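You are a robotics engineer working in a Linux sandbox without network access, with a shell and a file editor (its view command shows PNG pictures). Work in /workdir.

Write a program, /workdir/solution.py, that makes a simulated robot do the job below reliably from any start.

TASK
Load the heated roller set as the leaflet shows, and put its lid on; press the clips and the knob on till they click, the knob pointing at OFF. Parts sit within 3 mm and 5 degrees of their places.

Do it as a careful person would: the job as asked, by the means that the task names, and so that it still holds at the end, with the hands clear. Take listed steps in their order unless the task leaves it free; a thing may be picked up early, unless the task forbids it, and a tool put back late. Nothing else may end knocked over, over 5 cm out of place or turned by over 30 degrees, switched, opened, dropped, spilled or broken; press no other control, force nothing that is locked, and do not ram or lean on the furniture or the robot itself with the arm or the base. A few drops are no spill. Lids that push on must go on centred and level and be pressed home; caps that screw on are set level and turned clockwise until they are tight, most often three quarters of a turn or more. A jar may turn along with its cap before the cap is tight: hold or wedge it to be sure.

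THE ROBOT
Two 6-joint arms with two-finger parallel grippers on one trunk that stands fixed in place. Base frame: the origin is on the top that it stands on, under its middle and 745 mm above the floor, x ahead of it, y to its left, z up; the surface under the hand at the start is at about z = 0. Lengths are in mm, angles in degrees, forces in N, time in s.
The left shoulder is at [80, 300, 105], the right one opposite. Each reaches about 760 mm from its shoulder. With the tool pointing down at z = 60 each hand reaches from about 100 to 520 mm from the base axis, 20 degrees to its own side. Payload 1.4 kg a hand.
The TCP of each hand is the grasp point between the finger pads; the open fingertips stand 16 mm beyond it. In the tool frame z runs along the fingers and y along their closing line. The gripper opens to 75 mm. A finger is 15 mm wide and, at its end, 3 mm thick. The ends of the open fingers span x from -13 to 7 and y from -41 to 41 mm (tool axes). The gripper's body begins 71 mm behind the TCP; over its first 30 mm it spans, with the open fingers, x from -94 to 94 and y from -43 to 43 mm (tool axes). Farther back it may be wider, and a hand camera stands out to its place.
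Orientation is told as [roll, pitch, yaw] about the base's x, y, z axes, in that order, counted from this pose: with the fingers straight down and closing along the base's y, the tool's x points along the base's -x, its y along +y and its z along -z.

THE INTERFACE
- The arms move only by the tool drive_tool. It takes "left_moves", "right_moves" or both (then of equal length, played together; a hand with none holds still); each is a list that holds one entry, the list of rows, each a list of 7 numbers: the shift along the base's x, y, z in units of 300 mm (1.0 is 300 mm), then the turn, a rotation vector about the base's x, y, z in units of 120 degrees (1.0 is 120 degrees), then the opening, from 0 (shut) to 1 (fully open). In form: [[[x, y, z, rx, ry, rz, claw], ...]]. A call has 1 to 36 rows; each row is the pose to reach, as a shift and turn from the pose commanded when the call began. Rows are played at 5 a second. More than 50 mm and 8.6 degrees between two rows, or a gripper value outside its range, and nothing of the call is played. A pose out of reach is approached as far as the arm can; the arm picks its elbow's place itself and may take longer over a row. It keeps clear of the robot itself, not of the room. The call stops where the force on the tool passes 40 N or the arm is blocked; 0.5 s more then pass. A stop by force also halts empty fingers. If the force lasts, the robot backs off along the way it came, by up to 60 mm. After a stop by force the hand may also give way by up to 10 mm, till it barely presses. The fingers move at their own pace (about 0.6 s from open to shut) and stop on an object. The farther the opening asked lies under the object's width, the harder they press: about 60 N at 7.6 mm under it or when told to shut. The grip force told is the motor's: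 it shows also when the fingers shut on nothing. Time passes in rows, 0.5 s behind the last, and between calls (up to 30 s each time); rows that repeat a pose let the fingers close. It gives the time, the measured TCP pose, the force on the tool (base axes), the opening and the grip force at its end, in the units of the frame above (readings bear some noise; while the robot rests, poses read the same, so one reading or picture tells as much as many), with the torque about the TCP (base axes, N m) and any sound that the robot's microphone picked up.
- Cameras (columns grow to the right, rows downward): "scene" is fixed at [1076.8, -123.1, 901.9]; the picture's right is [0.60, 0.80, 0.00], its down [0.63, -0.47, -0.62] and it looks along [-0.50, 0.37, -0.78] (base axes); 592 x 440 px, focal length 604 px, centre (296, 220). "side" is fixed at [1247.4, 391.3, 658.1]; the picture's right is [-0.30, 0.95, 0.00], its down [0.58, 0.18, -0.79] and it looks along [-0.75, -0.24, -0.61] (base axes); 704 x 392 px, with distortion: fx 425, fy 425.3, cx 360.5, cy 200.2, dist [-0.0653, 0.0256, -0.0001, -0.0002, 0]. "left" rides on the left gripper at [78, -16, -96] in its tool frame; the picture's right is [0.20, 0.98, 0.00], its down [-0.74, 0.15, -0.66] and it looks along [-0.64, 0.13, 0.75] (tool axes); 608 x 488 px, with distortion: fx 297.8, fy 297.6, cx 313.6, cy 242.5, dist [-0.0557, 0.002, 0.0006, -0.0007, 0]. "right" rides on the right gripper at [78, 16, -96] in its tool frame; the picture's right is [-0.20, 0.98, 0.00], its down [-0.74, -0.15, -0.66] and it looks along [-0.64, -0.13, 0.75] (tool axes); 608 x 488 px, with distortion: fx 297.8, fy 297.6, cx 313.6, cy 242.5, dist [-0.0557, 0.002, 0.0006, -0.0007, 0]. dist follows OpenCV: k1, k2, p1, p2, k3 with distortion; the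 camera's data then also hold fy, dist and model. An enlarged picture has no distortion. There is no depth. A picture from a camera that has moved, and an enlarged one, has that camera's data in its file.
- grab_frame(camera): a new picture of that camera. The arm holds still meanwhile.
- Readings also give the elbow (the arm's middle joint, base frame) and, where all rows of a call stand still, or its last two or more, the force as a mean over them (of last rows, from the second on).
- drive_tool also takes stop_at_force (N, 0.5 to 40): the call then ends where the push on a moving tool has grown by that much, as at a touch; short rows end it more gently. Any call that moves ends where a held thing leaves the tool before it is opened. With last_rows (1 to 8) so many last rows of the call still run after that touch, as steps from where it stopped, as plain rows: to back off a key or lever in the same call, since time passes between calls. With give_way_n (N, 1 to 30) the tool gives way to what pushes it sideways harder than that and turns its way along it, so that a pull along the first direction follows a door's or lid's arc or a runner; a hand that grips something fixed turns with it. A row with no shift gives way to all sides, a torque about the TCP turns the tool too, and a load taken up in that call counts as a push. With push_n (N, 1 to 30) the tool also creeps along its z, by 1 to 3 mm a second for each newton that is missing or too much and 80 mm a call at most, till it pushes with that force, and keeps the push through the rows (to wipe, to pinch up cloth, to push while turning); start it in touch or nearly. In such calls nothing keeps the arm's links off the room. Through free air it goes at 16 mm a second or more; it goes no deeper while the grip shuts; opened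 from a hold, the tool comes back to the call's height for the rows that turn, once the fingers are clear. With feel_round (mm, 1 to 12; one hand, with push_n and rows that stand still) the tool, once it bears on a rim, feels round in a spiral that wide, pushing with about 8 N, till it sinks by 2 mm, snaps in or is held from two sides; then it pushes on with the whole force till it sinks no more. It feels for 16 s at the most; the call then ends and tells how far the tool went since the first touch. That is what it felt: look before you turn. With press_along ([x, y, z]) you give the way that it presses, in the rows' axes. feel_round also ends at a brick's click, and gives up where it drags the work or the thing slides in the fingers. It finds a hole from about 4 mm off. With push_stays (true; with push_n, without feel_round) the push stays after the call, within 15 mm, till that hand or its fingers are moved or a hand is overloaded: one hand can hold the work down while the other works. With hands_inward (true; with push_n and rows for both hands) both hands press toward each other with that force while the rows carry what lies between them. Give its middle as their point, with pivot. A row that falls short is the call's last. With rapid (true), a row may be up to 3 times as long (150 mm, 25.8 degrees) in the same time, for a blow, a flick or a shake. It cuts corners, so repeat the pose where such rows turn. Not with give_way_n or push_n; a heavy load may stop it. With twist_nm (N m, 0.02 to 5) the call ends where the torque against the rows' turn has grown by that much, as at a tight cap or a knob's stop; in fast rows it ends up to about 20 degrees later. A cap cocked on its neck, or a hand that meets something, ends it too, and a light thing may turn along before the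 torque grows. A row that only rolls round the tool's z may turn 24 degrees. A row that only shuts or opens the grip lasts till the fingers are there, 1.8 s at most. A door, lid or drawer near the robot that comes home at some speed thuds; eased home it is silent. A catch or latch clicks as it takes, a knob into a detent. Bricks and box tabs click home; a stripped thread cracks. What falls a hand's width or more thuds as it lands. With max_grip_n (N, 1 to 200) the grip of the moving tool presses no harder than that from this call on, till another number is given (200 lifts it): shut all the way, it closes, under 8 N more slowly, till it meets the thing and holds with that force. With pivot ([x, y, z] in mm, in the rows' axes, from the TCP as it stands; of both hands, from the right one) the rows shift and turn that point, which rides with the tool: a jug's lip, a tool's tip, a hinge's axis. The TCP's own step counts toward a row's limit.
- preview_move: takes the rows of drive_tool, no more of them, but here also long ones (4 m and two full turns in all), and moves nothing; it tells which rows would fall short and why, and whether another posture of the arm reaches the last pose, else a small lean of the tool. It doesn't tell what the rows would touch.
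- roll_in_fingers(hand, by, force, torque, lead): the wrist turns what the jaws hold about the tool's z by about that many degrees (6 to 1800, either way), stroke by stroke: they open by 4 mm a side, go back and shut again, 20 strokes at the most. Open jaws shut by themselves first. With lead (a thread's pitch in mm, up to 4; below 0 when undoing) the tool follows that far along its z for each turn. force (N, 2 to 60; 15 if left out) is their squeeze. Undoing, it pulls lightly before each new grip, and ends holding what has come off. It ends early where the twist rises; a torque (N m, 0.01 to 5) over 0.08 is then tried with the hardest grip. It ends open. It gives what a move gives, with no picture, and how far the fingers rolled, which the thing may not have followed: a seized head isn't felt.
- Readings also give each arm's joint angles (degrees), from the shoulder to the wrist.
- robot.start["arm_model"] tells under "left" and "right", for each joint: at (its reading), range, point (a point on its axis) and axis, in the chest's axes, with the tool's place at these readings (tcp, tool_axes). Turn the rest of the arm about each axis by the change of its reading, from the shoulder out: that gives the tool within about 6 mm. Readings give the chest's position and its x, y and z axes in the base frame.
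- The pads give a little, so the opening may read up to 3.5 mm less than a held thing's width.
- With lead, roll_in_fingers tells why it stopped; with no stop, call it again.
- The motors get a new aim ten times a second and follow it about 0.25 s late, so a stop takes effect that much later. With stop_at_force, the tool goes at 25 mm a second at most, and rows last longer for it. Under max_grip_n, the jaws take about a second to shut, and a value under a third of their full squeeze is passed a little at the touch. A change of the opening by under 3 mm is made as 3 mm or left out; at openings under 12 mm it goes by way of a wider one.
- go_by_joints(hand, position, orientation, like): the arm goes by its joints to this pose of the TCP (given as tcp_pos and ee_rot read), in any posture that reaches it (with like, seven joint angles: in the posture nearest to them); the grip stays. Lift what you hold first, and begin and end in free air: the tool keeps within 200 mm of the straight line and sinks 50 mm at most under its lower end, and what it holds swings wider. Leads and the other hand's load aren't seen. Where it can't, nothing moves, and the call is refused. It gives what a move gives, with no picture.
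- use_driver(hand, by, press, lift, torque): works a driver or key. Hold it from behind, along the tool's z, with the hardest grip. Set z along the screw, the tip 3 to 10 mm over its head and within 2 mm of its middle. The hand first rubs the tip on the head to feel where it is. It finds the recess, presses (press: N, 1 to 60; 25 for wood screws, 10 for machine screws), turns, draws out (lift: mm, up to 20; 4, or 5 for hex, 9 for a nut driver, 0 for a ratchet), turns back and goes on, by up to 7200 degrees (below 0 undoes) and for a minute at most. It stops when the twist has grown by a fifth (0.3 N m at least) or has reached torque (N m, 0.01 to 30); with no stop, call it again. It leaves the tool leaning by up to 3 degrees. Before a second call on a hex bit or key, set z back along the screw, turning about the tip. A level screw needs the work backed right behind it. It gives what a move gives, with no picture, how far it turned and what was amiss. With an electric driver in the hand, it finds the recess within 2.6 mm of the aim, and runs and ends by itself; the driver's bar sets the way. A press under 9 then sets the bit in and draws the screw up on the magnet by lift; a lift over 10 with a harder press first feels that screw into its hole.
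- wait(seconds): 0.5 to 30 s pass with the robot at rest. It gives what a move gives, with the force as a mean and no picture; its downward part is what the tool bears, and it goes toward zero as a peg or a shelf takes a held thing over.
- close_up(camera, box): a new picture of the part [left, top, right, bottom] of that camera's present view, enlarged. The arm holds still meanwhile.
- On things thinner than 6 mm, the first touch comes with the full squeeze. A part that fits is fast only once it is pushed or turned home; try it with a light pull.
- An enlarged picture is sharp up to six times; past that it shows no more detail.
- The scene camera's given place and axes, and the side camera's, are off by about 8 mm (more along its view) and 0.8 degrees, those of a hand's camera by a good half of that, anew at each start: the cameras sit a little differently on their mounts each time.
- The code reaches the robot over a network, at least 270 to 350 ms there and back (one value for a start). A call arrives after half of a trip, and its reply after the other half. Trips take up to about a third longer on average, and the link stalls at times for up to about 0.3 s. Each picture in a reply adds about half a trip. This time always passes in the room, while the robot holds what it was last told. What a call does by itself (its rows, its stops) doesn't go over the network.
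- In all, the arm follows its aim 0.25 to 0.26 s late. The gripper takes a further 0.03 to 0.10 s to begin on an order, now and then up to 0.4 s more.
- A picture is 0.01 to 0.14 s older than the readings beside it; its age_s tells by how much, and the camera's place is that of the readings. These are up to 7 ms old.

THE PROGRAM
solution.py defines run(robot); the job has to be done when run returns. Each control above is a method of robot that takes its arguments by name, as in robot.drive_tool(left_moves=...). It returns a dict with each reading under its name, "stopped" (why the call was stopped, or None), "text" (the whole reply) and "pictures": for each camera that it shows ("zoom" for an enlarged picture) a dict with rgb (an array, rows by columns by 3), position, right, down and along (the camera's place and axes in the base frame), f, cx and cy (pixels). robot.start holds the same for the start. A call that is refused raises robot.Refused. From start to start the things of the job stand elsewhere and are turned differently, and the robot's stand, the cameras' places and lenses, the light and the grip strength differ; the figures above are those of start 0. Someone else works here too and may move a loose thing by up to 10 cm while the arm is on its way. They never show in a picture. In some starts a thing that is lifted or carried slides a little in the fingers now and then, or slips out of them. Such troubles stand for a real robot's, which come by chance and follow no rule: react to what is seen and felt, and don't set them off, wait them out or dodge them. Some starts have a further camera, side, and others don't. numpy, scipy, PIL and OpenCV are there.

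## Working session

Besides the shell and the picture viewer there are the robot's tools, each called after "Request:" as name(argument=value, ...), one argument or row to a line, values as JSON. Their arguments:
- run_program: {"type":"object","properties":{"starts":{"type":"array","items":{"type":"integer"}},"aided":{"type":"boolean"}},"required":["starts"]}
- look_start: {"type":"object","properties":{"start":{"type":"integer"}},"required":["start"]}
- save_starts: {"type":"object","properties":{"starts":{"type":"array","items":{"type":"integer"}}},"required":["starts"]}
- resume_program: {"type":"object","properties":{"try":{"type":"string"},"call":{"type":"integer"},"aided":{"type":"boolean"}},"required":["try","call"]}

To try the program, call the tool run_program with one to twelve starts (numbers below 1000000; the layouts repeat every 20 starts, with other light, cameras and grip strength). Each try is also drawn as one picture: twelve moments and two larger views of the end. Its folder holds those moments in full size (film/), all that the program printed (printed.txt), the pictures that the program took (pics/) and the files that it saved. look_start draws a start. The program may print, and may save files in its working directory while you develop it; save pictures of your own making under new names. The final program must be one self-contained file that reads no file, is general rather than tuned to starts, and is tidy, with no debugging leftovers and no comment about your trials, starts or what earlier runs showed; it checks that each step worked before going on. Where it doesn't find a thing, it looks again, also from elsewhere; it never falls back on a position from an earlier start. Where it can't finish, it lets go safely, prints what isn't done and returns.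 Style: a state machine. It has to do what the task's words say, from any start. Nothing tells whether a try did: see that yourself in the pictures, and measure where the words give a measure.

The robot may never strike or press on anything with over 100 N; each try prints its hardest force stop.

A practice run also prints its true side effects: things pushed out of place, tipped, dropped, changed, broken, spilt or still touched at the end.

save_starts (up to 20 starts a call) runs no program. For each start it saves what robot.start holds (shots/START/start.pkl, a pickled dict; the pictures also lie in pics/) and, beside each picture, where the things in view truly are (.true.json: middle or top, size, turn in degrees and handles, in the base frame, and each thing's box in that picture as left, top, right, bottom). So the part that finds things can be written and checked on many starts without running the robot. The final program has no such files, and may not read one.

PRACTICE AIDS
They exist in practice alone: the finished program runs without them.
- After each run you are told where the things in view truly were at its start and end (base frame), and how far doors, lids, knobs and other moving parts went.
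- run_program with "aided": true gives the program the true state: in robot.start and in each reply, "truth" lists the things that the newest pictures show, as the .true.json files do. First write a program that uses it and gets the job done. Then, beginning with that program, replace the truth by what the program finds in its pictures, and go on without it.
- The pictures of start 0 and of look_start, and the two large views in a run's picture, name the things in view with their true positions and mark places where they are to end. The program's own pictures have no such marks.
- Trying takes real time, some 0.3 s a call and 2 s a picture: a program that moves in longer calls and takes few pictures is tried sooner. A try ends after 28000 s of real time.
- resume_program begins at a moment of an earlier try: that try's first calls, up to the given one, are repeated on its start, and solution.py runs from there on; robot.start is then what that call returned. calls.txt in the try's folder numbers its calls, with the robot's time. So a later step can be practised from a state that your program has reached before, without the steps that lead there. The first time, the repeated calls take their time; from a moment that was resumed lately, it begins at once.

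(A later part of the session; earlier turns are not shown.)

```bash
cd /workdir && cat src/p5*.py src/p6*.py
```

```text
class Calibration:
    """A Kalman filter for how the true hand, its camera and the heater lie to the readings.

    Each joint is off by a constant, bends under its load and has play. The camera sits
    askew on its mount, the stand sags, and a small rest of error drifts as the arm travels.
    """

    OFFSET, FLEX, PLAY, MOUNT, DRIFT = (slice(k, k + 6) for k in range(0, 30, 6))
    STAND, HEATER = slice(30, 33), slice(33, 36)
    PLAY_TORQUE = np.repeat([0.5, 0.2], 3)
    DRIFT_SIZE = np.repeat([0.45, 0.07], 3)

    def __init__(self, kin, start, heater):
        self.kin, self.heater = kin, heater
        model, picture = start["arm_model"]["left"], start["pictures"]["left"]
        tool_axes = np.array(model["tool_axes"])
        self.mount_place = tool_axes @ (picture["position"] - np.array(start["left_tcp_pos"]))
        self.mount_axes = tool_axes @ self.camera_axes(picture)
        self.x = np.r_[np.zeros(6), 0.025, 0.04, 0.025, 0.23, 0.33, 0.15,
                       0.17, 0.03, 0, 0.1, 0.2, 0.14, np.zeros(12), 0.1, -0.7, -3, 0, 0, 0]
        self.cov = np.diag(np.r_[0.1, 0.6, 0.8, 2.8, 2.8, 2.8, 0.03, 0.02, 0.02, 0.05, 0.08, 0.05,
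                                 np.full(6, 0.05), 3, 3, 3, 0.4, 0.4, 0.4, self.DRIFT_SIZE,
                                 0.3, 0.4, 7, 50, 50, 5] ** 2)
        along_view = np.r_[9 * self.mount_axes[:, 2], 0, 0, 0]
        self.cov[self.MOUNT, self.MOUNT] += np.outer(along_view, along_view)
        self.last_q = None

    @staticmethod
    def camera_axes(picture):
        return np.array([picture["right"], picture["down"], picture["along"]], float).T

    def reported_tool(self, picture):
        """The tool pose that the robot read when it took a picture."""
        axes = self.camera_axes(picture) @ self.mount_axes.T
        return np.array(picture["position"]) - axes @ self.mount_place, axes

    def joint_error(self, load):
        return (self.x[self.OFFSET] + self.x[self.FLEX] * load
                + self.x[self.PLAY] * np.tanh(load / self.PLAY_TORQUE))

    def stand(self):
        """The turn and shift from the arm's own frame to the world."""
        lean_x, lean_y, height = self.x[self.STAND]
        axes = spin([lean_x, lean_y, 0])
        return axes, self.kin.base - axes @ self.kin.base + height * Z

    def tool(self, q, load=None):
        """The true tool pose at joint readings; without a load the arm is taken as at ease."""
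        load = self.kin.weight(q) if load is None else load
        place, axes = self.kin.pose(q + self.joint_error(load))
        lean, shift = self.stand()
        drift = self.x[self.DRIFT]
        return Pose(place @ lean.T + shift + drift[:3], spin(drift[3:]) @ lean @ axes)

    def solve(self, pose):
        """The joint readings for true tool poses, and by how much each is out of reach."""
        lean, shift = self.stand()
        drift = self.x[self.DRIFT]
        true, short = self.kin.solve((pose.place - shift - drift[:3]) @ lean,
                                     (spin(drift[3:]) @ lean).T @ pose.axes, margin=7)
        q = true - self.joint_error(self.kin.weight(true))
        kept = np.clip(q, *(self.kin.limits + [2, -2]).T)
        return kept, short + abs(q - kept).max(-1)

    def camera(self, tool):
        mount = self.x[self.MOUNT]
        return tool @ Pose(self.mount_place + mount[:3], spin(mount[3:]) @ self.mount_axes)

    def place_view(self, view):
        view.tool = self.tool(view.q, view.load)
        camera = self.camera(view.tool)
        view.place, view.axes = camera.place, camera.axes
        x, y, heading = self.x[self.HEATER]
        self.heater.place, self.heater.axes = np.array([x, y, 0]), turn(2, heading)

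    def travel(self, q):
        """Lets the drift fade and renew itself with the way gone since the last picture."""
        if self.last_q is not None:
            keep = np.ones(len(self.x))
            keep[self.DRIFT] = np.exp(-0.1 - norm(q - self.last_q) / 15)
            self.x, self.cov = self.x * keep, self.cov * np.outer(keep, keep)
            self.cov[self.DRIFT, self.DRIFT] += np.diag((1 - keep[self.DRIFT] ** 2)
                                                        * self.DRIFT_SIZE ** 2)
        self.doubt_heater(0.1)
        self.last_q = q

    def doubt_heater(self, mm):
        self.cov[self.HEATER, self.HEATER] += np.diag([1, 1, 0.1]) * mm ** 2

    def motion(self, view):
        """How the state moves the camera against the heater: its shift, then its turn."""
        def about(axis, point):
            return np.r_[np.radians(np.cross(axis, view.place - point)), axis]

        joints = self.kin.jacobian(view.q + self.joint_error(view.load), view.place)
        rest = [*np.eye(6)[:3], *(about(axis, view.tool.place) for axis in (X, Y, Z)),
                about(X, self.kin.base), about(Y, self.kin.base), np.eye(6)[2],
                *-np.eye(6)[:2], -about(Z, self.heater.place)]
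        return np.hstack([joints, joints * view.load, joints * np.tanh(view.load / self.PLAY_TORQUE),
                          np.kron(np.eye(2), view.tool.axes), np.transpose(rest)])

    def update(self, view, things, start=None, widest=12):
        """Fits the state to the heater's edges; tells whether they fit."""
        before, doubt = self.x.copy(), np.linalg.inv(self.cov)
        self.x = before.copy() if start is None else start.copy()
        self.place_view(view)
        cov, fitting = self.cov, 0
        for limit in (widest, 6, 3, 2):
            edges = self.heater.seen_edges(view, things)
            edges = edges[(edges[:, 9] != ANY) | (limit < 4)]
            if len(edges) < 20:
                break
            normals, found, strong = view.measure(edges, limit)
            if strong.sum() < 15:
                break
            own_points = self.heater.local(edges[strong, :3])
            for _ in range(3):
                points = self.heater.world(own_points)
                miss, gradient = view.misses(points, normals[strong], found[strong])
                rows = -twist_rows(points - view.place, gradient) @ self.motion(view)
                weighted = rows.T * edge_weights(miss, gradient, limit)
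                cov = np.linalg.inv(doubt + weighted @ rows)
                self.x = before + cov @ weighted @ (rows @ (self.x - before) - miss)
                self.place_view(view)
            fitting = (abs(miss) < 1 + 0.2 * norm(gradient)).sum() / len(edges) * (limit == 2)
        change = self.x - before
        view.report = (len(edges), round(fitting, 2), round(change @ doubt @ change, 1))
        if fitting < 0.5 or change @ doubt @ change > 40:
            self.x = before
            self.place_view(view)
            return False
        self.cov = cov
        return True


def twist_rows(levers, gradient):
    """How edge distances change as their points shift, and turn about the levers' origin."""
    return np.c_[gradient, np.radians(np.cross(levers, gradient))]


def edge_weights(miss, gradient, reach):
    """Robust weights of edge distances; many samples of one edge count as fewer."""
    noise = np.hypot(max(0.4, reach / 5), 0.15 * norm(gradient))
    return 1 / (noise ** 2 + miss ** 2) / max(1, len(miss) / 80)


def find_heater(view):
    """The heater's rough pose (x, y, heading) from its coloured rings, and how well it fits."""
    cell, half = 4.0, 90
    span = np.arange(-half, half + 1) * cell
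    middle = view.place + 200 * view.axes[:, 2] * [1, 1, 0]
    grid = np.dstack([*np.meshgrid(middle[0] + span, middle[1] + span, indexing="ij"),
                      np.full((len(span),) * 2, Heater.DECK)])
    seen = view.sample(view.colours * view.free[..., None], view.pixels(grid))
    rings = cv2.blur(seen, (7, 7)) - cv2.blur(seen, (15, 15))
    margin, best = 45, (0, None)
    rings = np.pad(rings, [(margin, margin), (margin, margin), (0, 0)])
    middle_post = Heater.POSTS.mean((0, 1))
    for scale in (0.88, 1, 1.14):
        for heading in range(-180, 180, 5):
            offsets = (Heater.POSTS - middle_post) @ turn(2, heading).T * scale / cell
            score = sum(rings[i:i + len(span), j:j + len(span), size] for size in range(3)
                        for i, j, _ in margin + np.round(offsets[size]).astype(int)) / 12
            if score.max() > best[0]:
                spot = grid.reshape(-1, 3)[score.argmax()] - turn(2, heading) @ middle_post
                best = (score.max(), np.r_[spot[:2], heading])
    return best


def align_rings(calibration, view, things):
    """A state near the present one at which the rings' colours fall on the rings."""
    heater, marks, sizes, signs = calibration.heater, [], [], []
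    for size, row in enumerate(Heater.POSTS):
        for post in row:
            for step, sign in ((-4, 1), (4, -0.7)):
                marks.append(circle(post, Heater.RING_RADII[size] + step, 10, size)[:, :3])
                sizes += [size] * 10
                signs += [sign] * 10
    marks = np.vstack(marks)
    seen = ~shaded(marks, heater.local(view.place), heater.solids, -0.5)
    marks = heater.world(marks)
    seen &= heater.in_sight(marks, view, things)
    if seen.sum() < 30:
        return None
    levers, sizes, signs = marks[seen] - view.place, np.array(sizes)[seen], np.array(signs)[seen]
    motion = calibration.motion(view)
    spread = motion @ calibration.cov @ motion.T
    root = np.linalg.cholesky(spread)
    colours = cv2.GaussianBlur(view.colours * view.free[..., None], (0, 0), 2)
    random, mean, cov = np.random.default_rng(0), np.zeros(6), np.eye(6)
    for count in (900, 500, 300, 200, 200, 200, 200, 200):
        draws = random.multivariate_normal(mean, cov, count)
        twists = (draws @ root.T)[:, None]
        moved = view.place + levers - twists[..., :3] - np.cross(np.radians(twists[..., 3:]), levers)
        values = view.sample(colours, view.pixels(moved))[:, np.arange(len(sizes)), sizes]
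        kept = draws[np.argsort(0.5 * (draws ** 2).sum(1) - values @ signs)[:20]]
        mean, cov = kept.mean(0), 1.3 * np.cov(kept.T) + 0.001 * np.eye(6)
    return calibration.x + calibration.cov @ motion.T @ np.linalg.solve(spread, root @ mean)


class Hand(Pose):
    """The gripper's shape in tool axes, and its true pose."""

    # Sections through a finger: z, least x, greatest x, thickness.
    FINGER = np.array([[16, -5, 5, 3], [11, -9, 6, 4], [6, -13, 6.5, 5.2], [-4, -22, 8, 7.7],
                       [-15, -31, 9.5, 10.5], [-28, -41, 11, 14], [-42, -52, 13, 17.5],
                       [-62, -90, 16, 23]])
    TIP = 16.0
    LENS, CAMERA = np.array([-0.64, 0.13, 0.75]), np.array([86, -17.5, -105])

    def finger(self, opening, side):
        return np.array([[[x, side * (opening / 2 + y), z] for y in (0, thickness)
                          for x in np.linspace(least, most, 4)]
                         for z, least, most, thickness in self.FINGER])

    def outlines(self, opening):
        """Convex bodies that hide the scene from the hand's camera."""
        fingers = [self.finger(opening, side) for side in (-1, 1)]
        body = np.array(list(product((-90, 18), (-62, 62), (-60, -90))))
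        pieces = [finger[span] for finger in fingers for span in (slice(0, 4), slice(3, 8))]
        return [self.world(piece.reshape(-1, 3)) for piece in pieces + [body]]

    def spheres(self, opening):
        """Middles, radii, and how much a millimetre of room counts at each."""
        fingers = np.concatenate([self.finger(opening, side) for side in (-1, 1)], 1)
        body = product(np.linspace(-90, 12, 5), np.linspace(-40, 40, 5), (-70, -100))
        cube = np.array(list(product((-11, 0, 11), repeat=3))) @ turn(1, -40).T
        stalk = np.linspace([-5, 0, -125], self.CAMERA, 7)
        groups = [(fingers[:5].reshape(-1, 3), 0, 4), (fingers[5:].reshape(-1, 3), 0, 1),
                  (list(body), 4, 1), (self.CAMERA + cube, 4, 1), (stalk, 7, 1),
                  ([[-44, 0, -125]], 32, 1), ([[-44, 0, -166]], 44, 1)]
        return np.array([[*middle, radius, worth] for middles, radius, worth in groups
                         for middle in middles])


class Pilot:
    """Moves the hand among the things in true poses, and looks at them."""

    ROOM_WANTED = 15.0
    JOINT_SETS = np.array(list(product((0, 1), repeat=6)))

    def __init__(self, robot):
        self.robot, self.arm, self.hand, self.heater = robot, Arm(robot), Hand(), Heater()
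        self.kin = self.arm.kin
        self.calibration = Calibration(self.kin, robot.start, self.heater)
        self.bench = Thing([box((-500, 1500), (-900, 900), (-100, MAT)),
                            cylinder(*self.kin.base[:2], 62, (0, 150)), cylinder(0, 0, 55, (0, 900))])
        self.leaflet = Thing([box((-185, 260), (-400, -120), (0, 110)),
                              box((-185, 260), (-400, -160), (110, 350))])
        self.leaflet.attach(self.heater)
        self.things = []
        self.sync()

    @property
    def held(self):
        return [thing for thing in self.things if thing.carrier is self.hand]

    def sync(self):
        """Brings the hand and all that is carried up to date."""
        self.hand.move_to(self.calibration.tool(self.arm.q, self.arm.load()))
        for thing in self.things + [self.leaflet]:
            if thing.carrier:
                thing.move_to(thing.carrier @ thing.hold)

    def picture(self, point=None, half=0):
        """The whole view of the hand's camera, or so many mm round a point, enlarged."""
        lens = self.robot.start["pictures"]["left"]
        size = np.array(lens["rgb"].shape[1::-1])
        middle = span = size / 2
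        if half:
            x, y, depth = self.calibration.camera(self.hand).local(point)
            span = span * np.clip(lens["f"] * half / depth / span[1], 0.2, 1)
            middle = np.array([lens["cx"], lens["cy"]]) + lens["f"] * np.array([x, y]) / depth
            middle = np.clip(middle, span, size - span)
        frame = np.r_[middle - span, middle + span].astype(int).tolist()
        picture = self.robot.close_up(camera="left", box=frame)["pictures"]["zoom"]
        self.arm.q = self.arm.sharpen(self.arm.q, *self.calibration.reported_tool(picture), 0.05)
        view = View(picture, self.arm.q, self.arm.load(), self.arm.width)
        self.calibration.travel(view.q)
        self.place_view(view)
        return view

    def place_view(self, view):
        self.calibration.place_view(view)
        self.sync()
        view.mask(self.hand.outlines(view.width))

    def look(self):
        """Takes a picture and, where it shows the heater, corrects the calibration by it."""
        view, calibration = self.picture(), self.calibration
        view.heater_due = len(self.heater.seen_edges(view, self.things)) > 70
        view.heater_seen = calibration.update(view, self.things, widest=8)
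        if view.heater_due and not view.heater_seen:
            cov = calibration.cov.copy()
            calibration.doubt_heater(4)
            start = align_rings(calibration, view, self.things)
            view.heater_seen = calibration.update(view, self.things, start)
            if not view.heater_seen:
                calibration.cov = cov
        self.place_view(view)
        return view

    def shape(self, q, opening, loaded):
        """The spheres of the hand, the forearm and, if loaded, what is held, at joint angles."""
        spheres = self.hand.spheres(opening)
        for thing in self.held if loaded else []:
            skin = thing.hold.world(thing.skin)
            spheres = np.vstack([spheres, np.c_[skin, np.tile([0, 1.5], (len(skin), 1))]])
        tool = self.calibration.tool(q)
        middles = tool.place[:, None] + spheres[:, :3] @ np.swapaxes(tool.axes, 1, 2)
        joints = self.kin.chain(q)[0]
        forearm = np.linspace(joints[:, 3], joints[:, 2], 4, axis=1)
        return (np.concatenate([middles, forearm], 1), np.r_[spheres[:, 3], 44, 36, 36, 45],
                np.r_[spheres[:, 4], 1, 1, 1, 1])

    def room(self, q, opening=None, loaded=True):
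        """How far the hand keeps from everything at each row of joint angles, 30 at the most."""
        middles, radii, worth = self.shape(q, self.arm.width if opening is None else opening, loaded)
        shoulder, elbow = np.moveaxis(self.kin.chain(q)[0][:, None, 1:3], 2, 0)
        along = ((middles - shoulder) * (elbow - shoulder)).sum(-1) / self.kin.links[0] ** 2
        gaps = norm(middles - shoulder - np.clip(along, 0, 1)[..., None] * (elbow - shoulder)) - 35
        gaps[:, -4:] = 80
        for thing in [self.bench, self.leaflet] + self.things:
            if thing.carrier is not self.hand:
                local = thing.local(middles)
                outside = np.maximum(thing.bounds[0] - local, local - thing.bounds[1]).max(-1)
                near = outside < radii + 30 / worth
                gaps[near] = np.minimum(gaps[near], distances(local[near], thing.solids))
        return np.minimum(((gaps - radii) * worth).min(1), 30)

    def ease(self, q):
        """How comfortable postures are: nothing for a straight wrist and a bent elbow."""
        return -(0.05 * abs(q[..., 4] - 90) + 0.03 * abs(q[..., 5])
                 + 0.5 * np.maximum(0, 48 - q[..., 2]))

    def rate(self, poses, rise, opening, loaded=False):
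        """Scores poses that the hand comes down to from a rise above; below 0 is no good."""
        (low, short), (high, high_short) = (self.calibration.solve(poses + up * Z)
                                            for up in (0, rise))
        fine = (np.maximum(short, high_short) < 0.1) & (np.minimum(low, high)[..., 2] > 34)
        scores = np.full(fine.shape, -100.0)
        if fine.any():
            room = np.minimum(*(self.room(q[fine], opening, loaded) for q in (low, high)))
            comfort = np.minimum(self.ease(low[fine]), self.ease(high[fine]))
            scores[fine] = np.where(room > 4, np.minimum(room, 22) + 30 + comfort, room - 5)
        return scores

    def drive(self, rows, push=0 * Z, learn=False):
        stopped = self.arm.follow(rows, push, learn)
        self.sync()
        if stopped:
            raise Interrupted(f"the arm was stopped: {stopped}")

    def raised(self, q, level):
        """A path straight up from q, till the hand and what it holds are above a level."""
        middles, radii, _ = self.shape(q[None], self.arm.width, True)
        rise = max(0, level - (middles[0, :, 2] - radii).min())
        return self.calibration.solve(self.calibration.tool(q) + np.linspace(0, rise, 8)[:, None] * Z)[0]

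    def rise(self, level, speed=14):
        self.drive(self.arm.paced(self.raised(self.arm.q, level), speed))

    def is_clear(self, path):
        """Whether a path has the room wanted, or gains it quickly from its ends."""
        room = self.room(path)
        gone = np.r_[0, np.cumsum(norm(np.diff(self.kin.pose(path)[0], axis=0)))]
        wanted = np.minimum(np.minimum(room[0] + 0.4 * gone, room[-1] + 0.4 * (gone[-1] - gone)),
                            self.ROOM_WANTED)
        return (room > wanted - 1).all()

    def travel(self, goal):
        """Goes to joint angles: up as far as needed, across, and down."""
        if not self.arm.aim_known:
            self.rise(135)
            self.arm.anchor(self.arm.q)
        home = self.calibration.solve(Pose(self.kin.base + [310, -70, 250], hand_axes(-13, 35)))[0]
        for by_home, level in product((0, 1), (0, 65, 95, 135, 175)):
            up, down = self.raised(self.arm.q, level), self.raised(goal, level)[::-1]
            stops = [up[-1]] + [home] * by_home + [down[0]]
            across = np.vstack([np.linspace(a, b, int(abs(b - a).max() / 3) + 3)
                                for a, b in zip(stops, stops[1:])])
            upright = all(self.room(leg).min() > min(self.room(leg[[end]])[0], 5) - 2
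                          for leg, end in ((up, 0), (down, -1)))
            if upright and self.is_clear(across):
                rows = [self.arm.paced(leg, speed, ease=True)
                        for leg, speed in ((up, 25), (across, 40), (down, 22))
                        if abs(leg[-1] - leg[0]).max() > 0.3]
                return self.drive(np.vstack(rows + [goal]), learn=not self.arm.payload)
        raise Interrupted("there is no clear way")

    def go(self, pose):
        self.travel(self.calibration.solve(pose)[0])

    def slide(self, pose, speed=12, push=0 * Z):
        """Goes straight to a pose."""
        now, shares = self.calibration.tool(self.arm.q), np.linspace(0, 1, 8)[:, None]
        swings = Rotation.from_rotvec(shares * spin_of(pose.axes @ now.axes.T), degrees=True)
        line = Pose(now.place + shares * (pose.place - now.place), swings.as_matrix() @ now.axes)
        self.drive(self.arm.paced(self.calibration.solve(line)[0], speed, ease=True), push)

    def settle(self, pose, point=0 * Z, within=0.6, tries=5, lever=0.35):
        """Brings a point on the tool to its place for a pose, by as few joints as will do."""
        care = np.array([1, 1, 0.35, 0.35, 0.35, lever])

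        def miss(now):
            return care * np.r_[pose.world(point) - now.world(point), spin_of(pose.axes @ now.axes.T)]

        for _ in range(tries):
            if norm(miss(self.hand)[[0, 1, 2, 5]]) < within:
                return
            now = self.calibration.tool(self.arm.q)
            true = self.arm.q + self.calibration.joint_error(self.kin.weight(self.arm.q))
            moves = (care[:, None] * self.kin.jacobian(true, now.world(point))) * self.JOINT_SETS[:, None]
            back = np.swapaxes(moves, 1, 2)
            steps = np.linalg.solve(back @ moves + 0.1 * np.eye(6), back @ miss(now)[:, None])
            scatter = norm(norm(back) * self.arm.SCATTER)
            costs = (norm(miss(now) - (moves @ steps)[..., 0]) ** 2 + 0.3 * scatter ** 2
                     + 0.1 * norm(steps[..., 0]) ** 2)
            self.drive([self.arm.q + steps[costs[1:].argmin() + 1, :, 0]], learn=tries > 1)

    def drag(self, shift):
        """Draws what the fingers hold over the bench, pulling as hard as it takes."""
        start, way, force = self.hand + 0, shift / norm(shift), 7.0
        for _ in range(16):
            gone = (self.hand.place - start.place) @ way
            step = min(10, norm(shift) - gone)
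            if step < 2.5 or force > 30:
                break
            self.slide(start + (gone + step) * way, speed=4, push=force * way)
            force += 0.3 * (gone + step - (self.hand.place - start.place) @ way)
        self.drive([self.arm.q])

    def grip(self, opening, force=200):
        self.arm.grip(opening, force)
        self.sync()

    def look_at(self, target, heading, lean, distance=230):
        """Looks at a point, as nearly from a heading, lean and distance as reach and room allow."""
        changes = np.array(list(product(range(-60, 61, 15), range(-24, 41, 8), (-40, 0, 40, 90))))
        axes = hand_axes(heading + changes[:, 0], lean + changes[:, 1])
        sight = turn(1, 20) @ self.hand.LENS
        spots = self.calibration.mount_place + (distance + changes[:, 2:]) * sight
        q, short = self.calibration.solve(Pose(target - (axes @ spots[..., None])[..., 0], axes))
        order = [i for i in np.argsort(norm(changes / [20, 8, 45])) if short[i] < 0.1]
        for first in range(0, len(order), 30):
            batch = q[order[first:first + 30]]
            roomy = batch[self.room(batch) > 22]
            if len(roomy):
                self.travel(roomy[0])
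                break
        return self.look()
```

```bash
cd /workdir && cat src/p7*.py
```

```text
class Job:
    """One part to be put on its seat, which is given in the heater's axes."""

    def __init__(self, make, seat):
        self.make, self.seat = make, Pose(seat)
        self.name = make().name
        self.failures = self.misses = 0


class Loader:
    """The state machine. Each state is a method that returns the next one."""

    MAX_FAILURES = 7
    # Where the camera looks for parts: x, y, heading, lean, distance.
    SPOTS = [(480, 280, -70, 10, 230), (630, 280, -55, 30, 230), (800, 180, -20, 32, 440),
             (320, 240, -70, 0, 230), (240, 240, -90, 0, 230), (240, 110, -90, 0, 230),
             (330, 110, -70, 0, 230), (450, 40, -40, 20, 230)]

    def __init__(self, robot):
        self.pilot = Pilot(robot)
        self.arm, self.hand, self.heater = self.pilot.arm, self.pilot.hand, self.pilot.heater
        self.things = self.pilot.things
        self.jobs = ([Job(partial(Roller, size), post) for size in range(3)
                      for post in Heater.POSTS[size][::-1]]
                     + [Job(Clip, slot) for slot in Heater.SLOTS]
                     + [Job(Knob, Heater.SPINDLE), Job(Lid, Heater.LID_SEAT)])
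        self.part = self.grasp_pose = None
        self.searches = self.spin = self.pull = 0

    @property
    def job(self):
        return self.jobs[0]

    @property
    def seat(self):
        return self.heater @ self.job.seat

    def run(self, state=None):
        state = state or self.find_heater
        while state:
            try:
                state = state()
            except (Interrupted, self.pilot.robot.Refused) as trouble:
                state = self.count(trouble)

    def count(self, trouble):
        print(f"{self.job.name}: {trouble}")
        self.job.failures += 1
        return self.recover if self.job.failures < self.MAX_FAILURES else None

    def loose(self, name=None):
        return [thing for thing in self.things if isinstance(thing, Part) and not thing.carrier
                and name in (None, thing.name)]

    # Finding things

    def find_heater(self):
        pilot, calibration = self.pilot, self.pilot.calibration
        if self.heater in self.things:
            self.things.remove(self.heater)
        for heading, reach in ((-20, 400), (-20, 340), (5, 400), (-45, 400), (-20, 460)):
            place = pilot.kin.base + turn(2, heading) @ [reach, 0, 190]
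            q = calibration.solve(Pose(place, hand_axes(heading, 22)))[0]
            if self.arm.aim_known:
                pilot.drive(self.arm.paced(np.linspace(self.arm.q, q, 10), 35, ease=True))
            else:
                self.arm.anchor(q)
            view = pilot.picture()
            score, rough = find_heater(view)
            if score > 0.15:
                calibration.x[calibration.HEATER] = rough
                calibration.doubt_heater(30)
                pilot.place_view(view)
                if calibration.update(view, [], align_rings(calibration, view, [])):
                    self.things.append(self.heater)
                    pilot.sync()
                    return self.calibrate
        raise Interrupted("the heater is not to be seen")

    def calibrate(self):
        """Looks at the posts from all sides, which shows how hand and camera truly lie."""
        seen = 0
        for x, heading, lean, distance in ((20, -40, 20, 260), (0, -85, 15, 240), (60, -30, 45, 280),
                                           (90, -10, 55, 230), (0, 10, 25, 250), (-30, 40, 15, 230),
                                           (-70, -10, 5, 230)):
            target = self.heater.world([x, 0, Heater.DECK])
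            seen += self.pilot.look_at(target, heading, lean, distance).heater_seen
        if seen < 4:
            raise Interrupted("the heater's rings were not seen well enough")
        return self.search

    def search(self):
        """Looks over the bench till it has seen all the parts that are still to go on."""
        spots = self.SPOTS
        if self.part:
            spots = sorted(spots, key=lambda spot: norm(self.part.place[:2] - spot[:2]))
        swing = (0, 35, -30)[self.searches % 3]
        self.searches += 1
        for x, y, heading, lean, distance in spots:
            view = self.pilot.look_at(np.array([x, y, 30]), heading + swing, lean + abs(swing) / 3,
                                      distance)
            self.review(view)
            for job in {job.name: job for job in self.missing()}.values():
                self.discover(view, job.make)
            if not self.missing():
                break
        if not self.loose(self.job.name):
            raise Interrupted("none was found")
        return self.choose

    def missing(self):
        return [job for job in self.jobs
                if len(self.loose(job.name)) < sum(other.name == job.name for other in self.jobs)]

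    def discover(self, view, make):
        """Adds the parts of one kind that a view shows standing on the bench."""
        probe, found = make(), []
        tiles = np.array(list(product(range(120, 921, 40), range(-40, 381, 40), [MAT])))
        reach = min(probe.RANGE, 4 * (view.place[2] - MAT - probe.bounds[1, 2]))
        near = norm(tiles - view.place) < reach
        for tile in tiles[near & view.shows(tiles + probe.bounds.mean(0))]:
            if probe.hunt(view, tile, 20, probe.CELL, probe.TURN_STEP) > 0.2:
                found.append((probe.refine(view, probe.place), probe + 0))
        for _, pose in sorted(found, key=lambda item: -item[0]):
            part = make()
            part.move_to(pose)
            if all(thing.distances(part.world(part.skin)).min() > -3 for thing in self.things):
                fitting, in_sight = part.fit(view, self.things, reach=0.75 * part.CELL)
                if fitting > 0.7 and in_sight > 0.6:
                    self.things.append(part)

    def locate(self, view, part):
        """Fits a loose part; tells whether it is there, or None if it is hidden."""
        before, standing = part + 0, part.axes[2, 2] > 0.9 and part.place[2] < MAT + 6
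        if standing:
            part.move_to(Pose(part.place * [1, 1, 0] + MAT * Z, turn(2, bearing(part.axes[:, 0]))))
        foot = part.place
        fitting, in_sight = part.fit(view, self.things)
        if standing and fitting < 0.85 and in_sight > 0.6:
            first = part + 0
            part.refine(view, foot)
            rival = part.fit(view, self.things)
            if rival[0] > max(fitting + 0.1, 0.75) and rival[1] > 0.6:
                return True
            part.move_to(first)
        if fitting > 0.55 and in_sight > 0.35:
            return True
        part.move_to(before)
        return False if in_sight > 0.7 and fitting < 0.35 else None

    def review(self, view):
        """Forgets the loose parts that are no longer where they were; tells whether all are."""
        gone = [part for part in self.loose() if norm(part.place - view.place) < part.RANGE - 90
                and self.locate(view, part) is False]
        for part in gone:
            self.things.remove(part)
        return not gone

    # Fetching a part

    def putting_scores(self, part):
        """How well each of a part's grasps does at the seat, in the best of its like turns."""
        grasps, _, spins = part.grasps()
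        before = part + 0
        part.move_to(self.seat + -200 * Z)
        scores = self.pilot.rate((self.seat + part.DEPTHS[1] * Z) @ grasps,
                                 part.HOVER + 5 - part.DEPTHS[1], part.width + part.RELEASE)
        part.move_to(before)
        alike = (spins[0][:, None] - spins[0]) % part.SYMMETRY == 0
        return np.where(alike, scores[:, None], -100).max(-1)

    def best_grasp(self, part, putting):
        """The score and pose of the best grasp among those with a putting score."""
        grasps, leans, _ = part.grasps()
        usable = putting > 0
        grasps = grasps[usable]
        taking = self.pilot.rate(part @ grasps, 38, part.width + 16)
        if not (taking > 0).any():
            return 0, None
        eyes = (part @ grasps + 15 * Z).world(self.pilot.calibration.mount_place)
        hidden = np.any([shaded(other.local(eyes * 0 + part.middle), other.local(eyes),
                                other.solids, 6) for other in self.things if other is not part], 0)
        scores = (taking > 0) * (60 + taking + putting[usable] - 0.35 * leans[usable] - 10 * hidden)
        return scores.max(), grasps[scores.argmax()]

    def choose(self):
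        """Picks the part and the grasp that leave most room where it lies and where it goes."""
        parts = self.loose(self.job.name)
        if not parts:
            return self.search
        direct = self.putting_scores(parts[0])
        for putting in (direct, np.ones_like(direct)):
            choices = [(*self.best_grasp(part, putting), part) for part in parts]
            score, self.grasp_pose, self.part = max(choices, key=lambda choice: choice[0])
            if score:
                return self.approach
        if isinstance(self.part, Lid):
            return self.stretch
        self.things.remove(self.part)
        raise Interrupted("none is within reach")

    def stretch(self):
        """Plans to take a far lid with the fingertips, and the room that the camera needs."""
        pilot, lid = self.pilot, self.part
        heading = bearing(lid.place - pilot.kin.base)
        lean, roll, depth, drop = np.array(list(product(
            range(56, 89, 2), (0, -8), (8, 5, 3, 1, -1, -3, -5, -7), (1, 3, 6)))).T
        axes = hand_axes(heading, lean, roll)
        poses = Pose(lid.world((lid.HEAD - drop[:, None]) * Z)
                     + (depth[:, None] - Hand.TIP) * axes[..., 2], axes)
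        q, short = pilot.calibration.solve(poses)
        merit = (np.interp(depth, (-7, 0, 5, 8), (-24, -5, 0, 0.5)) + np.interp(drop, (1, 3), (-2, 0))
                 + 0.3 * roll - 0.1 * lean + 0.2 * np.minimum(q[:, 2], 36))
        fine, home, best = np.flatnonzero(short < 0.1), self.heater + 0, -np.inf
        for pull in (0, 10, 20, 30, 36, 42, 48, 56, 66, 80) if len(fine) else ():
            self.heater.move_to(home @ Pose(-pull * X))
            pilot.sync()
            room = pilot.room(q[fine], lid.width + 16)
            scores = (merit[fine] + np.interp(room, (-20, 0, 4, 9), (-100, -10, -3, 0))
                      - 0.06 * pull - 2 * (pull > 0))
            if scores.max() > best and room[scores.argmax()] > -3:
                best, self.pull, pick = scores.max(), pull, fine[scores.argmax()]
        self.heater.move_to(home)
        pilot.sync()
        if best == -np.inf:
            raise Interrupted("it is out of reach")
        print("stretch", self.pull, lean[pick], roll[pick], depth[pick], drop[pick], best, q[pick])
        self.grasp_pose = lid.inverse() @ poses[pick]
        return self.move_heater if self.pull else self.approach

    def move_heater(self):
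        """Draws the heater toward the robot by the nearest roller on its middle line."""
        pilot, handle = self.pilot, Roller(PINK)
        handle.move_to(self.heater @ Pose(Heater.POSTS[PINK, 0]))
        pose = handle @ Pose(handle.GRASP - 4 * Z, hand_axes(0, 26))
        self.arm.opening = handle.width + 14
        pilot.go(pose + 36 * Z)
        if not pilot.look().heater_seen:
            raise Interrupted("the heater is not where it was")
        pilot.slide(pose)
        pilot.settle(pose, within=1.2, tries=2)
        pilot.grip(0)
        start = self.hand.place
        try:
            pilot.drag(-self.pull * self.heater.axes[:, 0])
        finally:
            pilot.calibration.x[pilot.calibration.HEATER][:2] += (self.hand.place - start)[:2]
            pilot.calibration.doubt_heater(4)
            pilot.grip(handle.width + 14)
        pilot.rise(135)
        if not pilot.look_at(self.heater.world([0, 0, 50]), -25, 15).heater_seen:
            raise Interrupted("the heater is not where it was")
        return self.choose

    def approach(self):
        pilot, part = self.pilot, self.part
        self.arm.opening = part.width + 16
        for rise in (52 if self.grasp_pose.axes[2, 2] > -0.4 else 38, 0):
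            target = part @ self.grasp_pose + rise * Z
            pilot.go(target) if rise else pilot.slide(target)
            view = pilot.look()
            if not self.review(view) or rise and not self.locate(view, part):
                if part in self.things:
                    self.things.remove(part)
                raise Interrupted("things are not where they were")
        return self.grasp

    def grasp(self):
        pilot, part = self.pilot, self.part
        pilot.settle(part @ self.grasp_pose, within=1.3, tries=3)
        pilot.grip(0)
        if not part.width - 9 < self.arm.width < part.width + 3:
            raise Interrupted("the fingers did not close on it")
        part.attach(self.hand)
        part.hold.place[1] -= part.hold.world(part.GRASP[2] * Z)[1]
        self.arm.payload = part.weight
        pilot.slide(self.hand + 25 * Z)
        return self.carry

    def check_hold(self, view):
        """Measures how the part lies between the fingers, taking it as unmoved if that fits."""
        part, best = self.part, 0.4
        if self.arm.width < part.width - 9:
            raise Interrupted("it slipped out")
        if part.bounds[1, 2] < 40:
            view = self.pilot.picture(part.middle, 28)
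        before, found = part + 0, None
        for spread, reach in (([1.5, 0.7, 1.5, 0.6, 1.2, part.TWIST], 3),
                              ([6, 1.5, 6, 1, 10, 3 * part.TWIST], 10)):
            fitting, in_sight = part.fit(view, self.things, np.array(spread), self.hand.axes, reach)
            if fitting > best + 0.15:
                best, found = fitting, part + 0
            part.move_to(before)
        if not found and isinstance(part, Lid) and in_sight < 0.7:
            return
        if not found:
            raise Interrupted("it is not between the fingers as it should be")
        part.move_to(found)
        part.attach(self.hand)

    def rests(self):
        """Where the part may be set down: the lid across the rollers, all else on the bench."""
        if isinstance(self.part, Lid):
            place = Heater.LID_SEAT + [0, -6, Roller.HEIGHT]
            return self.heater @ Pose([place, place], turn(2, [90, -90]))
        spots = np.array(list(product(range(215, 381, 33), range(50, 300, 33), range(0, 360, 20))))
        return Pose(spots * [1, 1, 0] + MAT * Z, turn(2, spots[:, 2]))

    def set_down(self):
        """Puts the part down near the robot, to take it anew from there."""
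        pilot, part, rests = self.pilot, self.part, self.rests()
        self.job.failures += 0.5
        scores = pilot.rate(rests @ part.hold.inverse() + 14 * Z, 30, part.width + 16, loaded=True)
        putting, held = self.putting_scores(part), part + 0
        for i in np.argsort(-scores)[:(scores > 0).sum()]:
            part.move_to(rests[i])
            score = self.best_grasp(part, putting)[0]
            part.move_to(held)
            if score:
                return self.lower(rests[i])
        raise Interrupted("there is no room to set it down")

    def lower(self, rest):
        pilot, part = self.pilot, self.part
        pose = rest @ part.hold.inverse()
        pilot.go(pose + 20 * Z)
        pilot.settle(pose + 10 * Z, within=2, tries=2)
        pilot.slide(pose + -1 * Z, speed=6)
        self.let_go(16)
        part.attach(None)
        pilot.rise(part.place[2] + part.bounds[1, 2] + 15)
        self.review(pilot.look_at(part.middle, bearing(part.place - pilot.kin.base), 0, 280))
        return self.choose

    def let_go(self, gap):
        if self.arm.payload:
            self.arm.payload = 0.0
            self.pilot.drive([self.arm.q])
        self.pilot.grip(self.arm.width + gap + 1.5)

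    # Putting it on

    def tool_for(self, height, spin_by=None):
        """The tool pose that holds the part upright at a height over its seat.

        After each miss it lies a little farther aside, on a spiral.
        """
        axes = turn(2, self.spin if spin_by is None else spin_by)
        aside = 1.1 * np.sqrt(self.job.misses % 9) * turn(2, 137.5 * self.job.misses) @ X
        return self.seat @ Pose(aside + height * Z, axes) @ self.part.hold.inverse()

    def carry(self):
        pilot, part = self.pilot, self.part
        spins = np.arange(0, 360, part.SYMMETRY)
        scores = pilot.rate(self.tool_for(part.DEPTHS[1], spins), part.HOVER - part.DEPTHS[1],
                            part.width + part.RELEASE)
        if scores.max() < 0:
            return self.set_down
        self.spin = spins[scores.argmax()]
        over = self.tool_for(part.HOVER + 16)
        back = over.axes[:, 2] * [1, 1, 0]
        pilot.go(over + -100 * back * norm(back))
        view = pilot.look()
        self.check_hold(view)
        if view.heater_due and not view.heater_seen:
            if not pilot.look_at(self.heater.world([0, 0, 50]), -20, 25).heater_seen:
                raise Interrupted("the heater is not where it was")
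        return self.align

    def align(self):
        pilot, part = self.pilot, self.part
        pilot.go(self.tool_for(part.HOVER))
        self.check_hold(pilot.look())
        if part.HOVER > part.ENTRY + 15:
            pilot.settle(self.tool_for(part.HOVER - 6), part.hold.place, 2, 2, part.LEVER)
            pilot.slide(self.tool_for(part.ENTRY + 9))
            self.check_hold(pilot.look())
        pilot.settle(self.tool_for(part.ENTRY + 3.5), part.hold.place, 0.45 + 0.45 * part.LEVER, 5,
                     part.LEVER)
        return self.insert

    def insert(self):
        pilot, part = self.pilot, self.part
        self.arm.clicked = False
        heights = np.arange(part.DEPTHS[0], part.DEPTHS[1] + 1, 2.0)
        roomy = pilot.rate(self.tool_for(0) + heights[:, None] * Z, 0, part.width + part.RELEASE) > 0
        height = heights[roomy][0] if roomy.any() else heights[-1]
        pilot.settle(self.tool_for(part.ENTRY - 5), part.hold.place, 0, 1, part.LEVER)
        pilot.slide(self.tool_for(height), speed=8)
        pilot.calibration.doubt_heater(0.3)
        off = self.seat.local(part.place)
        print('inserted', off, height)
        if off[2] > part.ENTRY - 3:
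            self.job.misses += 1
            pilot.slide(self.tool_for(part.HOVER))
            if self.job.misses % 4 == 0:
                raise Interrupted("it did not go on")
            return self.align
        if isinstance(part, Knob):
            self.push_home(self.hand + (1 - off[2]) * Z)
        return self.release

    def push_home(self, pose):
        """Presses toward a pose, harder and harder and rocking at last, till it clicks."""
        for force, rock in ((12, 0), (22, 0), (31, 0), (38, 0), (38, 2), (38, -2), (43, 0)):
            q = self.pilot.calibration.solve(pose @ Pose(axes=turn(1, rock)))[0]
            if self.arm.clicked or self.arm.follow([q], -force * Z):
                break
            self.pilot.sync(); print('pushed', force, self.arm.force, self.hand.place - pose.place, self.arm.clicked)
        self.pilot.drive([self.arm.q])

    def release(self):
        pilot, part = self.pilot, self.part
        self.let_go(part.RELEASE)
        part.move_to(self.seat)
        part.attach(self.heater)
        pilot.rise(part.place[2] + part.bounds[1, 2] + 15)
        return self.press if part.CLICKS and not self.arm.clicked else self.verify

    def press(self):
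        """Takes the part anew, with the hand nearly upright, and presses it home."""
        pilot, part = self.pilot, self.part
        self.arm.opening = part.width + 4
        pilot.go(self.seat @ part.PRESS + 22 * Z)
        pilot.look()
        if not self.is_seated(pilot.picture(part.middle, 35), 6):
            raise Interrupted("it is not on its seat")
        pose = self.seat @ part.PRESS
        pilot.settle(pose + 15 * Z, within=0.9, tries=3)
        pilot.slide(pose, speed=6)
        pilot.grip(0)
        self.push_home(pose)
        if not self.arm.clicked:
            raise Interrupted("it did not click")
        return self.release

    def is_seated(self, view, within=4):
        """Whether a view shows the part on its seat, give or take some mm."""
        part = self.part
        part.move_to(self.seat)
        fitting, in_sight = part.fit(view, self.things, np.array([1.5, 1.5, 4, 1.5, 1.5, 3]))
        off = self.seat.local(part.place)
        print("seated", part.name, round(fitting, 2), round(in_sight, 2), off, spin_of(self.seat.axes.T @ part.axes))
        return fitting > 0.55 and in_sight > 0.3 and abs(off).max() < within

    def verify(self):
        pilot, part = self.pilot, self.part
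        for heading in (None, -50, 10):
            if heading is None and isinstance(part, Lid):
                heading = -20
            view = pilot.look() if heading is None else pilot.look_at(part.middle, heading, 20, 150 + 2 * part.bounds[1, 0])
            if isinstance(part, Knob):
                view = pilot.picture(part.middle, 28)
            if self.is_seated(view):
                self.jobs.pop(0)
                return self.choose if self.jobs else self.finish
        raise Interrupted("it is not on its seat")

    def finish(self):
        self.pilot.go(Pose(self.pilot.kin.base + [300, 0, 220], hand_axes(-10, 15)))

    def recover(self):
        pilot, part = self.pilot, self.part
        if pilot.held and self.arm.width > part.width - 9:
            pilot.rise(130)
            return self.carry
        if part in self.things and part.carrier:
            self.things.remove(part)
        self.arm.payload = 0.0
        pilot.grip(max(self.arm.opening, self.arm.width + 6))
        pilot.rise(135)
        return self.search if self.heater in self.things else self.find_heater


def run(robot):
    Loader(robot).run()
```

```bash
cd /workdir && cat exp/log.py exp/e11.py st.py rv.py ed.py mk.sh
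```

```text
import pickle, time, traceback, io, os, glob
np.set_printoptions(precision=1, suppress=True, linewidth=200, legacy='1.25')
RESUME = None
import builtins
def print(*a, flush=True):
    with open('trace.txt', 'a') as f: builtins.print(*a, file=f)
    if 'Sim' in globals(): builtins.print(*a, flush=True)
class Logged:
    def __init__(s, robot, first=0):
        s.r = robot; s.start = robot.start; s.Refused = robot.Refused; s.time = 0; s.states = {}
        s.log = [dict(call='none')] * first + [dict({k: v for k, v in robot.start.items() if k != 'pictures'}, call='start')]
    def __getattr__(s, name):
        def call(**k):
            r = getattr(s.r, name)(**k)
            d = {a: b for a, b in r.items() if a != 'pictures'}; d['call'] = name; d['args'] = k
            s.log.append(d); s.time = r.get('time', s.time)
            if r.get('stopped'): print('STOPPED', len(s.log) - 1, r['stopped'])
            if r.get('heard'): print('SOUND', len(s.log) - 1, r['heard'])
            return r
        return call
    def save(s): pickle.dump(s.log, open('log.pkl', 'wb')); pickle.dump(s.states, open('states.pkl', 'wb'))
class Pick(pickle.Pickler):
    def persistent_id(s, o):
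        if isinstance(o, Logged): return 'robot'
        if isinstance(o, type) and globals().get(o.__name__) is o and o.__module__ == Loader.__module__: return o.__name__
def freeze(o):
    b = io.BytesIO(); Pick(b).dump(o); return b.getvalue()
def thaw(b, robot):
    u = pickle.Unpickler(io.BytesIO(b)); u.persistent_load = lambda k: robot if k == 'robot' else globals()[k]; return u.load()
QUIET = ('grasp', 'release', 'insert', 'approach')
def traced(robot, cls):
    import inspect
    for name in [n for n, f in vars(cls).items() if n in STATES]:
        def wrapped(self, f=getattr(cls, name), name=name):
            k = len(robot.log) - 1; robot.states[k, name] = freeze(self)
            print('[%d %.0fs] %s' % (k, robot.time, name), flush=True); return f(self)
        wrapped.__name__ = name; setattr(cls, name, wrapped)
STATES = 'find_heater calibrate search choose stretch move_heater approach grasp set_down carry align insert release verify recover press finish'.split()
TROUBLES = []
_count = Loader.count
def count(self, trouble):
    TROUBLES.append('%s: %s' % (self.job.name[:7], str(trouble)[:30])); return _count(self, trouble)
Loader.count = count
_fit = Part.fit
def fit(self, view, *a, **k):
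    b = self.place.copy(); r = _fit(self, view, *a, **k)
    if self.carrier or (r[0] < .6 and r[1] > .35 and self in a[0]): print('    fit', self.name, self.place, '%.2f %.2f' % r, 'moved', self.place - b)
    return r
Part.fit = fit
_look = Pilot.look
def look(self):
    v = _look(self); print('  look #%d' % (len(self.robot.log) - 1), 'due' * v.heater_due, 'seen' * v.heater_seen, *map(float, v.report), 'at', self.hand.place, 'lean %.0f' % np.degrees(np.arccos(-self.hand.axes[2, 2])), 'heading %.0f' % bearing(self.hand.axes[:, 2]))
    self.robot.log[-1].update(q=v.q, load=v.load, width=v.width, x=self.calibration.x.copy(), cov=self.calibration.cov.astype(np.float32), things=[(type(t).__name__, getattr(t, 'colour', 0), t.place.copy(), t.axes.copy(), type(t.carrier).__name__) for t in self.things])
    return v
Pilot.look = look
def truth(robot, word, low=-99):
    for d in robot.log[::-1]:
        if 'truth' in d: return [(t['centre'], t['yaw'], t['tilt']) for t in d['truth'] if word in t['name'] and t['centre'][2] > low]
def script(loader, state): loader.run(getattr(loader, state))
def run(robot):
    try:
        if RESUME:
            name, call, state = RESUME; first = pickle.load(open('/workdir/shots/%s/start.pkl' % 15, 'rb'))
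            robot = Logged(robot, call); robot.start = dict(first, **{k: v for k, v in robot.start.items() if k != 'pictures'})
            loader = thaw(pickle.load(open('/workdir/runs/%s/states.pkl' % name, 'rb'))[call, state], robot); traced(robot, Loader)
            script(loader, state)
        else:
            robot = Logged(robot); traced(robot, Loader); Loader(robot).run()
    except Exception: print(traceback.format_exc()); builtins.print(traceback.format_exc()[-300:])
    finally: robot.save(); builtins.print('t', robot.time, 'troubles', TROUBLES)

_verify = Loader.verify
def verify(self):
    if isinstance(self.part, Lid):
        self.is_seated(self.pilot.look()); self.is_seated(self.pilot.picture(self.part.world(85 * Z), 30))
        for h, l in ((-70, 20), (30, 20)): self.is_seated(self.pilot.look_at(self.part.middle, h, l, 300))
    return _verify(self)
Loader.verify = verify
"""load a pickled Loader: st(path, state, k=-1)"""
from rv import *
exec(open('/workdir/exp/log.py').read().split("QUIET =")[0])
def states(d): return pickle.load(open(d+'/states.pkl','rb'))
def st(d,state,k=-1):
    S=states(d); key=[x for x in S if x[1]==state][k]; R=Logged(Fake(pickle.load(open('/workdir/shots/15/start.pkl','rb')))); return thaw(S[key],R)
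del print
"""rebuild the views of a logged run: rv(run) -> {call: View (with .things, .truth)}"""
from ms import *
def rv(run,only=None):
    Lg=pickle.load(open(f'/workdir/runs/{run}/log.pkl','rb')); st=dict(Lg[0]); f0=f'/workdir/runs/{run}/pics/000_left.png'
    st['pictures']={'left':pic(f0 if os.path.exists(f0) else '/workdir/shots/15/pics/000_left.png')}
    fs=sorted(glob.glob(f'/workdir/runs/{run}/pics/*zoom.png')); calls=[(i,l) for i,l in enumerate(Lg) if l['call']=='close_up']; out={}; kin=Kinematics(st)
    for f,(i,l) in zip(fs,calls):
        if 'x' not in l or (only is not None and i not in only): continue
        v=View(pic(f),l['q'],l['load'],l['width']); H=Heater(); C=Calibration(kin,st,H); C.x=l['x'].copy(); C.cov=l['cov'].astype(float); C.place_view(v); hand=Hand(); hand.move_to(v.tool); v.mask(hand.outlines(v.width))
        v.f=f; v.C=C; v.H=H; v.hand=hand; v.things=[]; v.truth=l.get('truth')
        for n,c,p,a,car in l['things']:
            if n=='Heater': v.things.append(H); continue
            t=Roller(c) if n=='Roller' else globals()[n](); t.move_to(Pose(p,a)); t.car=car; v.things.append(t)
        out[i]=v
    return out
def show(v,z=1,gain=1.2,things=None,crop=None):
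    im=wire(v,[],z,gain); m=cv2.resize(v.free,None,fx=z,fy=z,interpolation=cv2.INTER_NEAREST); cs,_=cv2.findContours(m.astype(np.uint8),cv2.RETR_LIST,cv2.CHAIN_APPROX_SIMPLE); cv2.drawContours(im,cs,-1,(0,160,0),1)
    for t in things or v.things:
        e=t.seen_edges(v,v.things)
        if len(e): paint(v,e[:,:3],z,(0,255,255),im)
    cv2.putText(im,v.f[-12:-9],(4,14),0,.5,(0,0,255),1)
    return im if crop is None else im[int(crop[1]*z):int(crop[3]*z),int(crop[0]*z):int(crop[2]*z)]
def zoomv(run,k):
    """the zoom picture at call k, placed like the look just before it"""
    Lg=pickle.load(open(f'/workdir/runs/{run}/log.pkl','rb')); j=max(i for i in range(k) if 'x' in Lg[i]); v=rv(run,[j])[j]
    fs=sorted(glob.glob(f'/workdir/runs/{run}/pics/*zoom.png')); calls=[i for i,l in enumerate(Lg) if l['call']=='close_up']
    f=fs[calls.index(k)]; w=View(pic(f),v.q,v.load,v.width); v.C.place_view(w); w.mask(v.hand.outlines(v.width)); w.f=f; w.C=v.C; w.H=v.H; w.hand=v.hand; w.things=v.things; return w
def passes(v,part,z=1,gain=1.3,crop=None):
    im=wire(v,[],z,gain); e=part.world_edges(v); e=e[part.stands_out(e,v,v.things)]
    if len(e):
        n,f,s=v.measure(e,2.5); m,g=v.misses(e[:,:3],n,f); ok=abs(m)<.7+.4*norm(g)
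        for sel,c in ((s&ok,(0,255,0)),(s&~ok,(0,255,255)),(~s,(0,0,255))): paint(v,e[sel,:3],z,c,im)
    return im if crop is None else im[int(crop[1]*z):int(crop[3]*z),int(crop[0]*z):int(crop[2]*z)]
if __name__=='__main__':
    ims=[]
    for a in sys.argv[3:]:
        run,ks=a.split(':'); ks=[int(k) for k in ks.split(',')]; V=rv(run,ks); ims+=[show(V[k],crop=(0,0,608,int(sys.argv[2]))) for k in ks]
    mont('/workdir/v/a.png',ims,int(sys.argv[1]))
def sub(f,a,b,n=1):
    f=f if '/' in f or '.' in f else __import__('glob').glob(f'/workdir/src/{f}_*.py')[0]
    s=open(f).read(); assert s.count(a)>=1,(f,a); assert n==0 or s.count(a)==1,('many',a); s=s.replace(a,b); open(f,'w').write(s)
def between(f,a,b,new):
    f=f if '/' in f or '.' in f else __import__('glob').glob(f'/workdir/src/{f}_*.py')[0]
    s=open(f).read(); i=s.index(a); j=s.index(b,i+1) if b else len(s); open(f,'w').write(s[:i]+new+s[j:])
#!/bin/sh
# mk.sh [experiment files]: builds solution.py from the parts
cd /workdir && cat src/p*.py "$@" > solution.py
```

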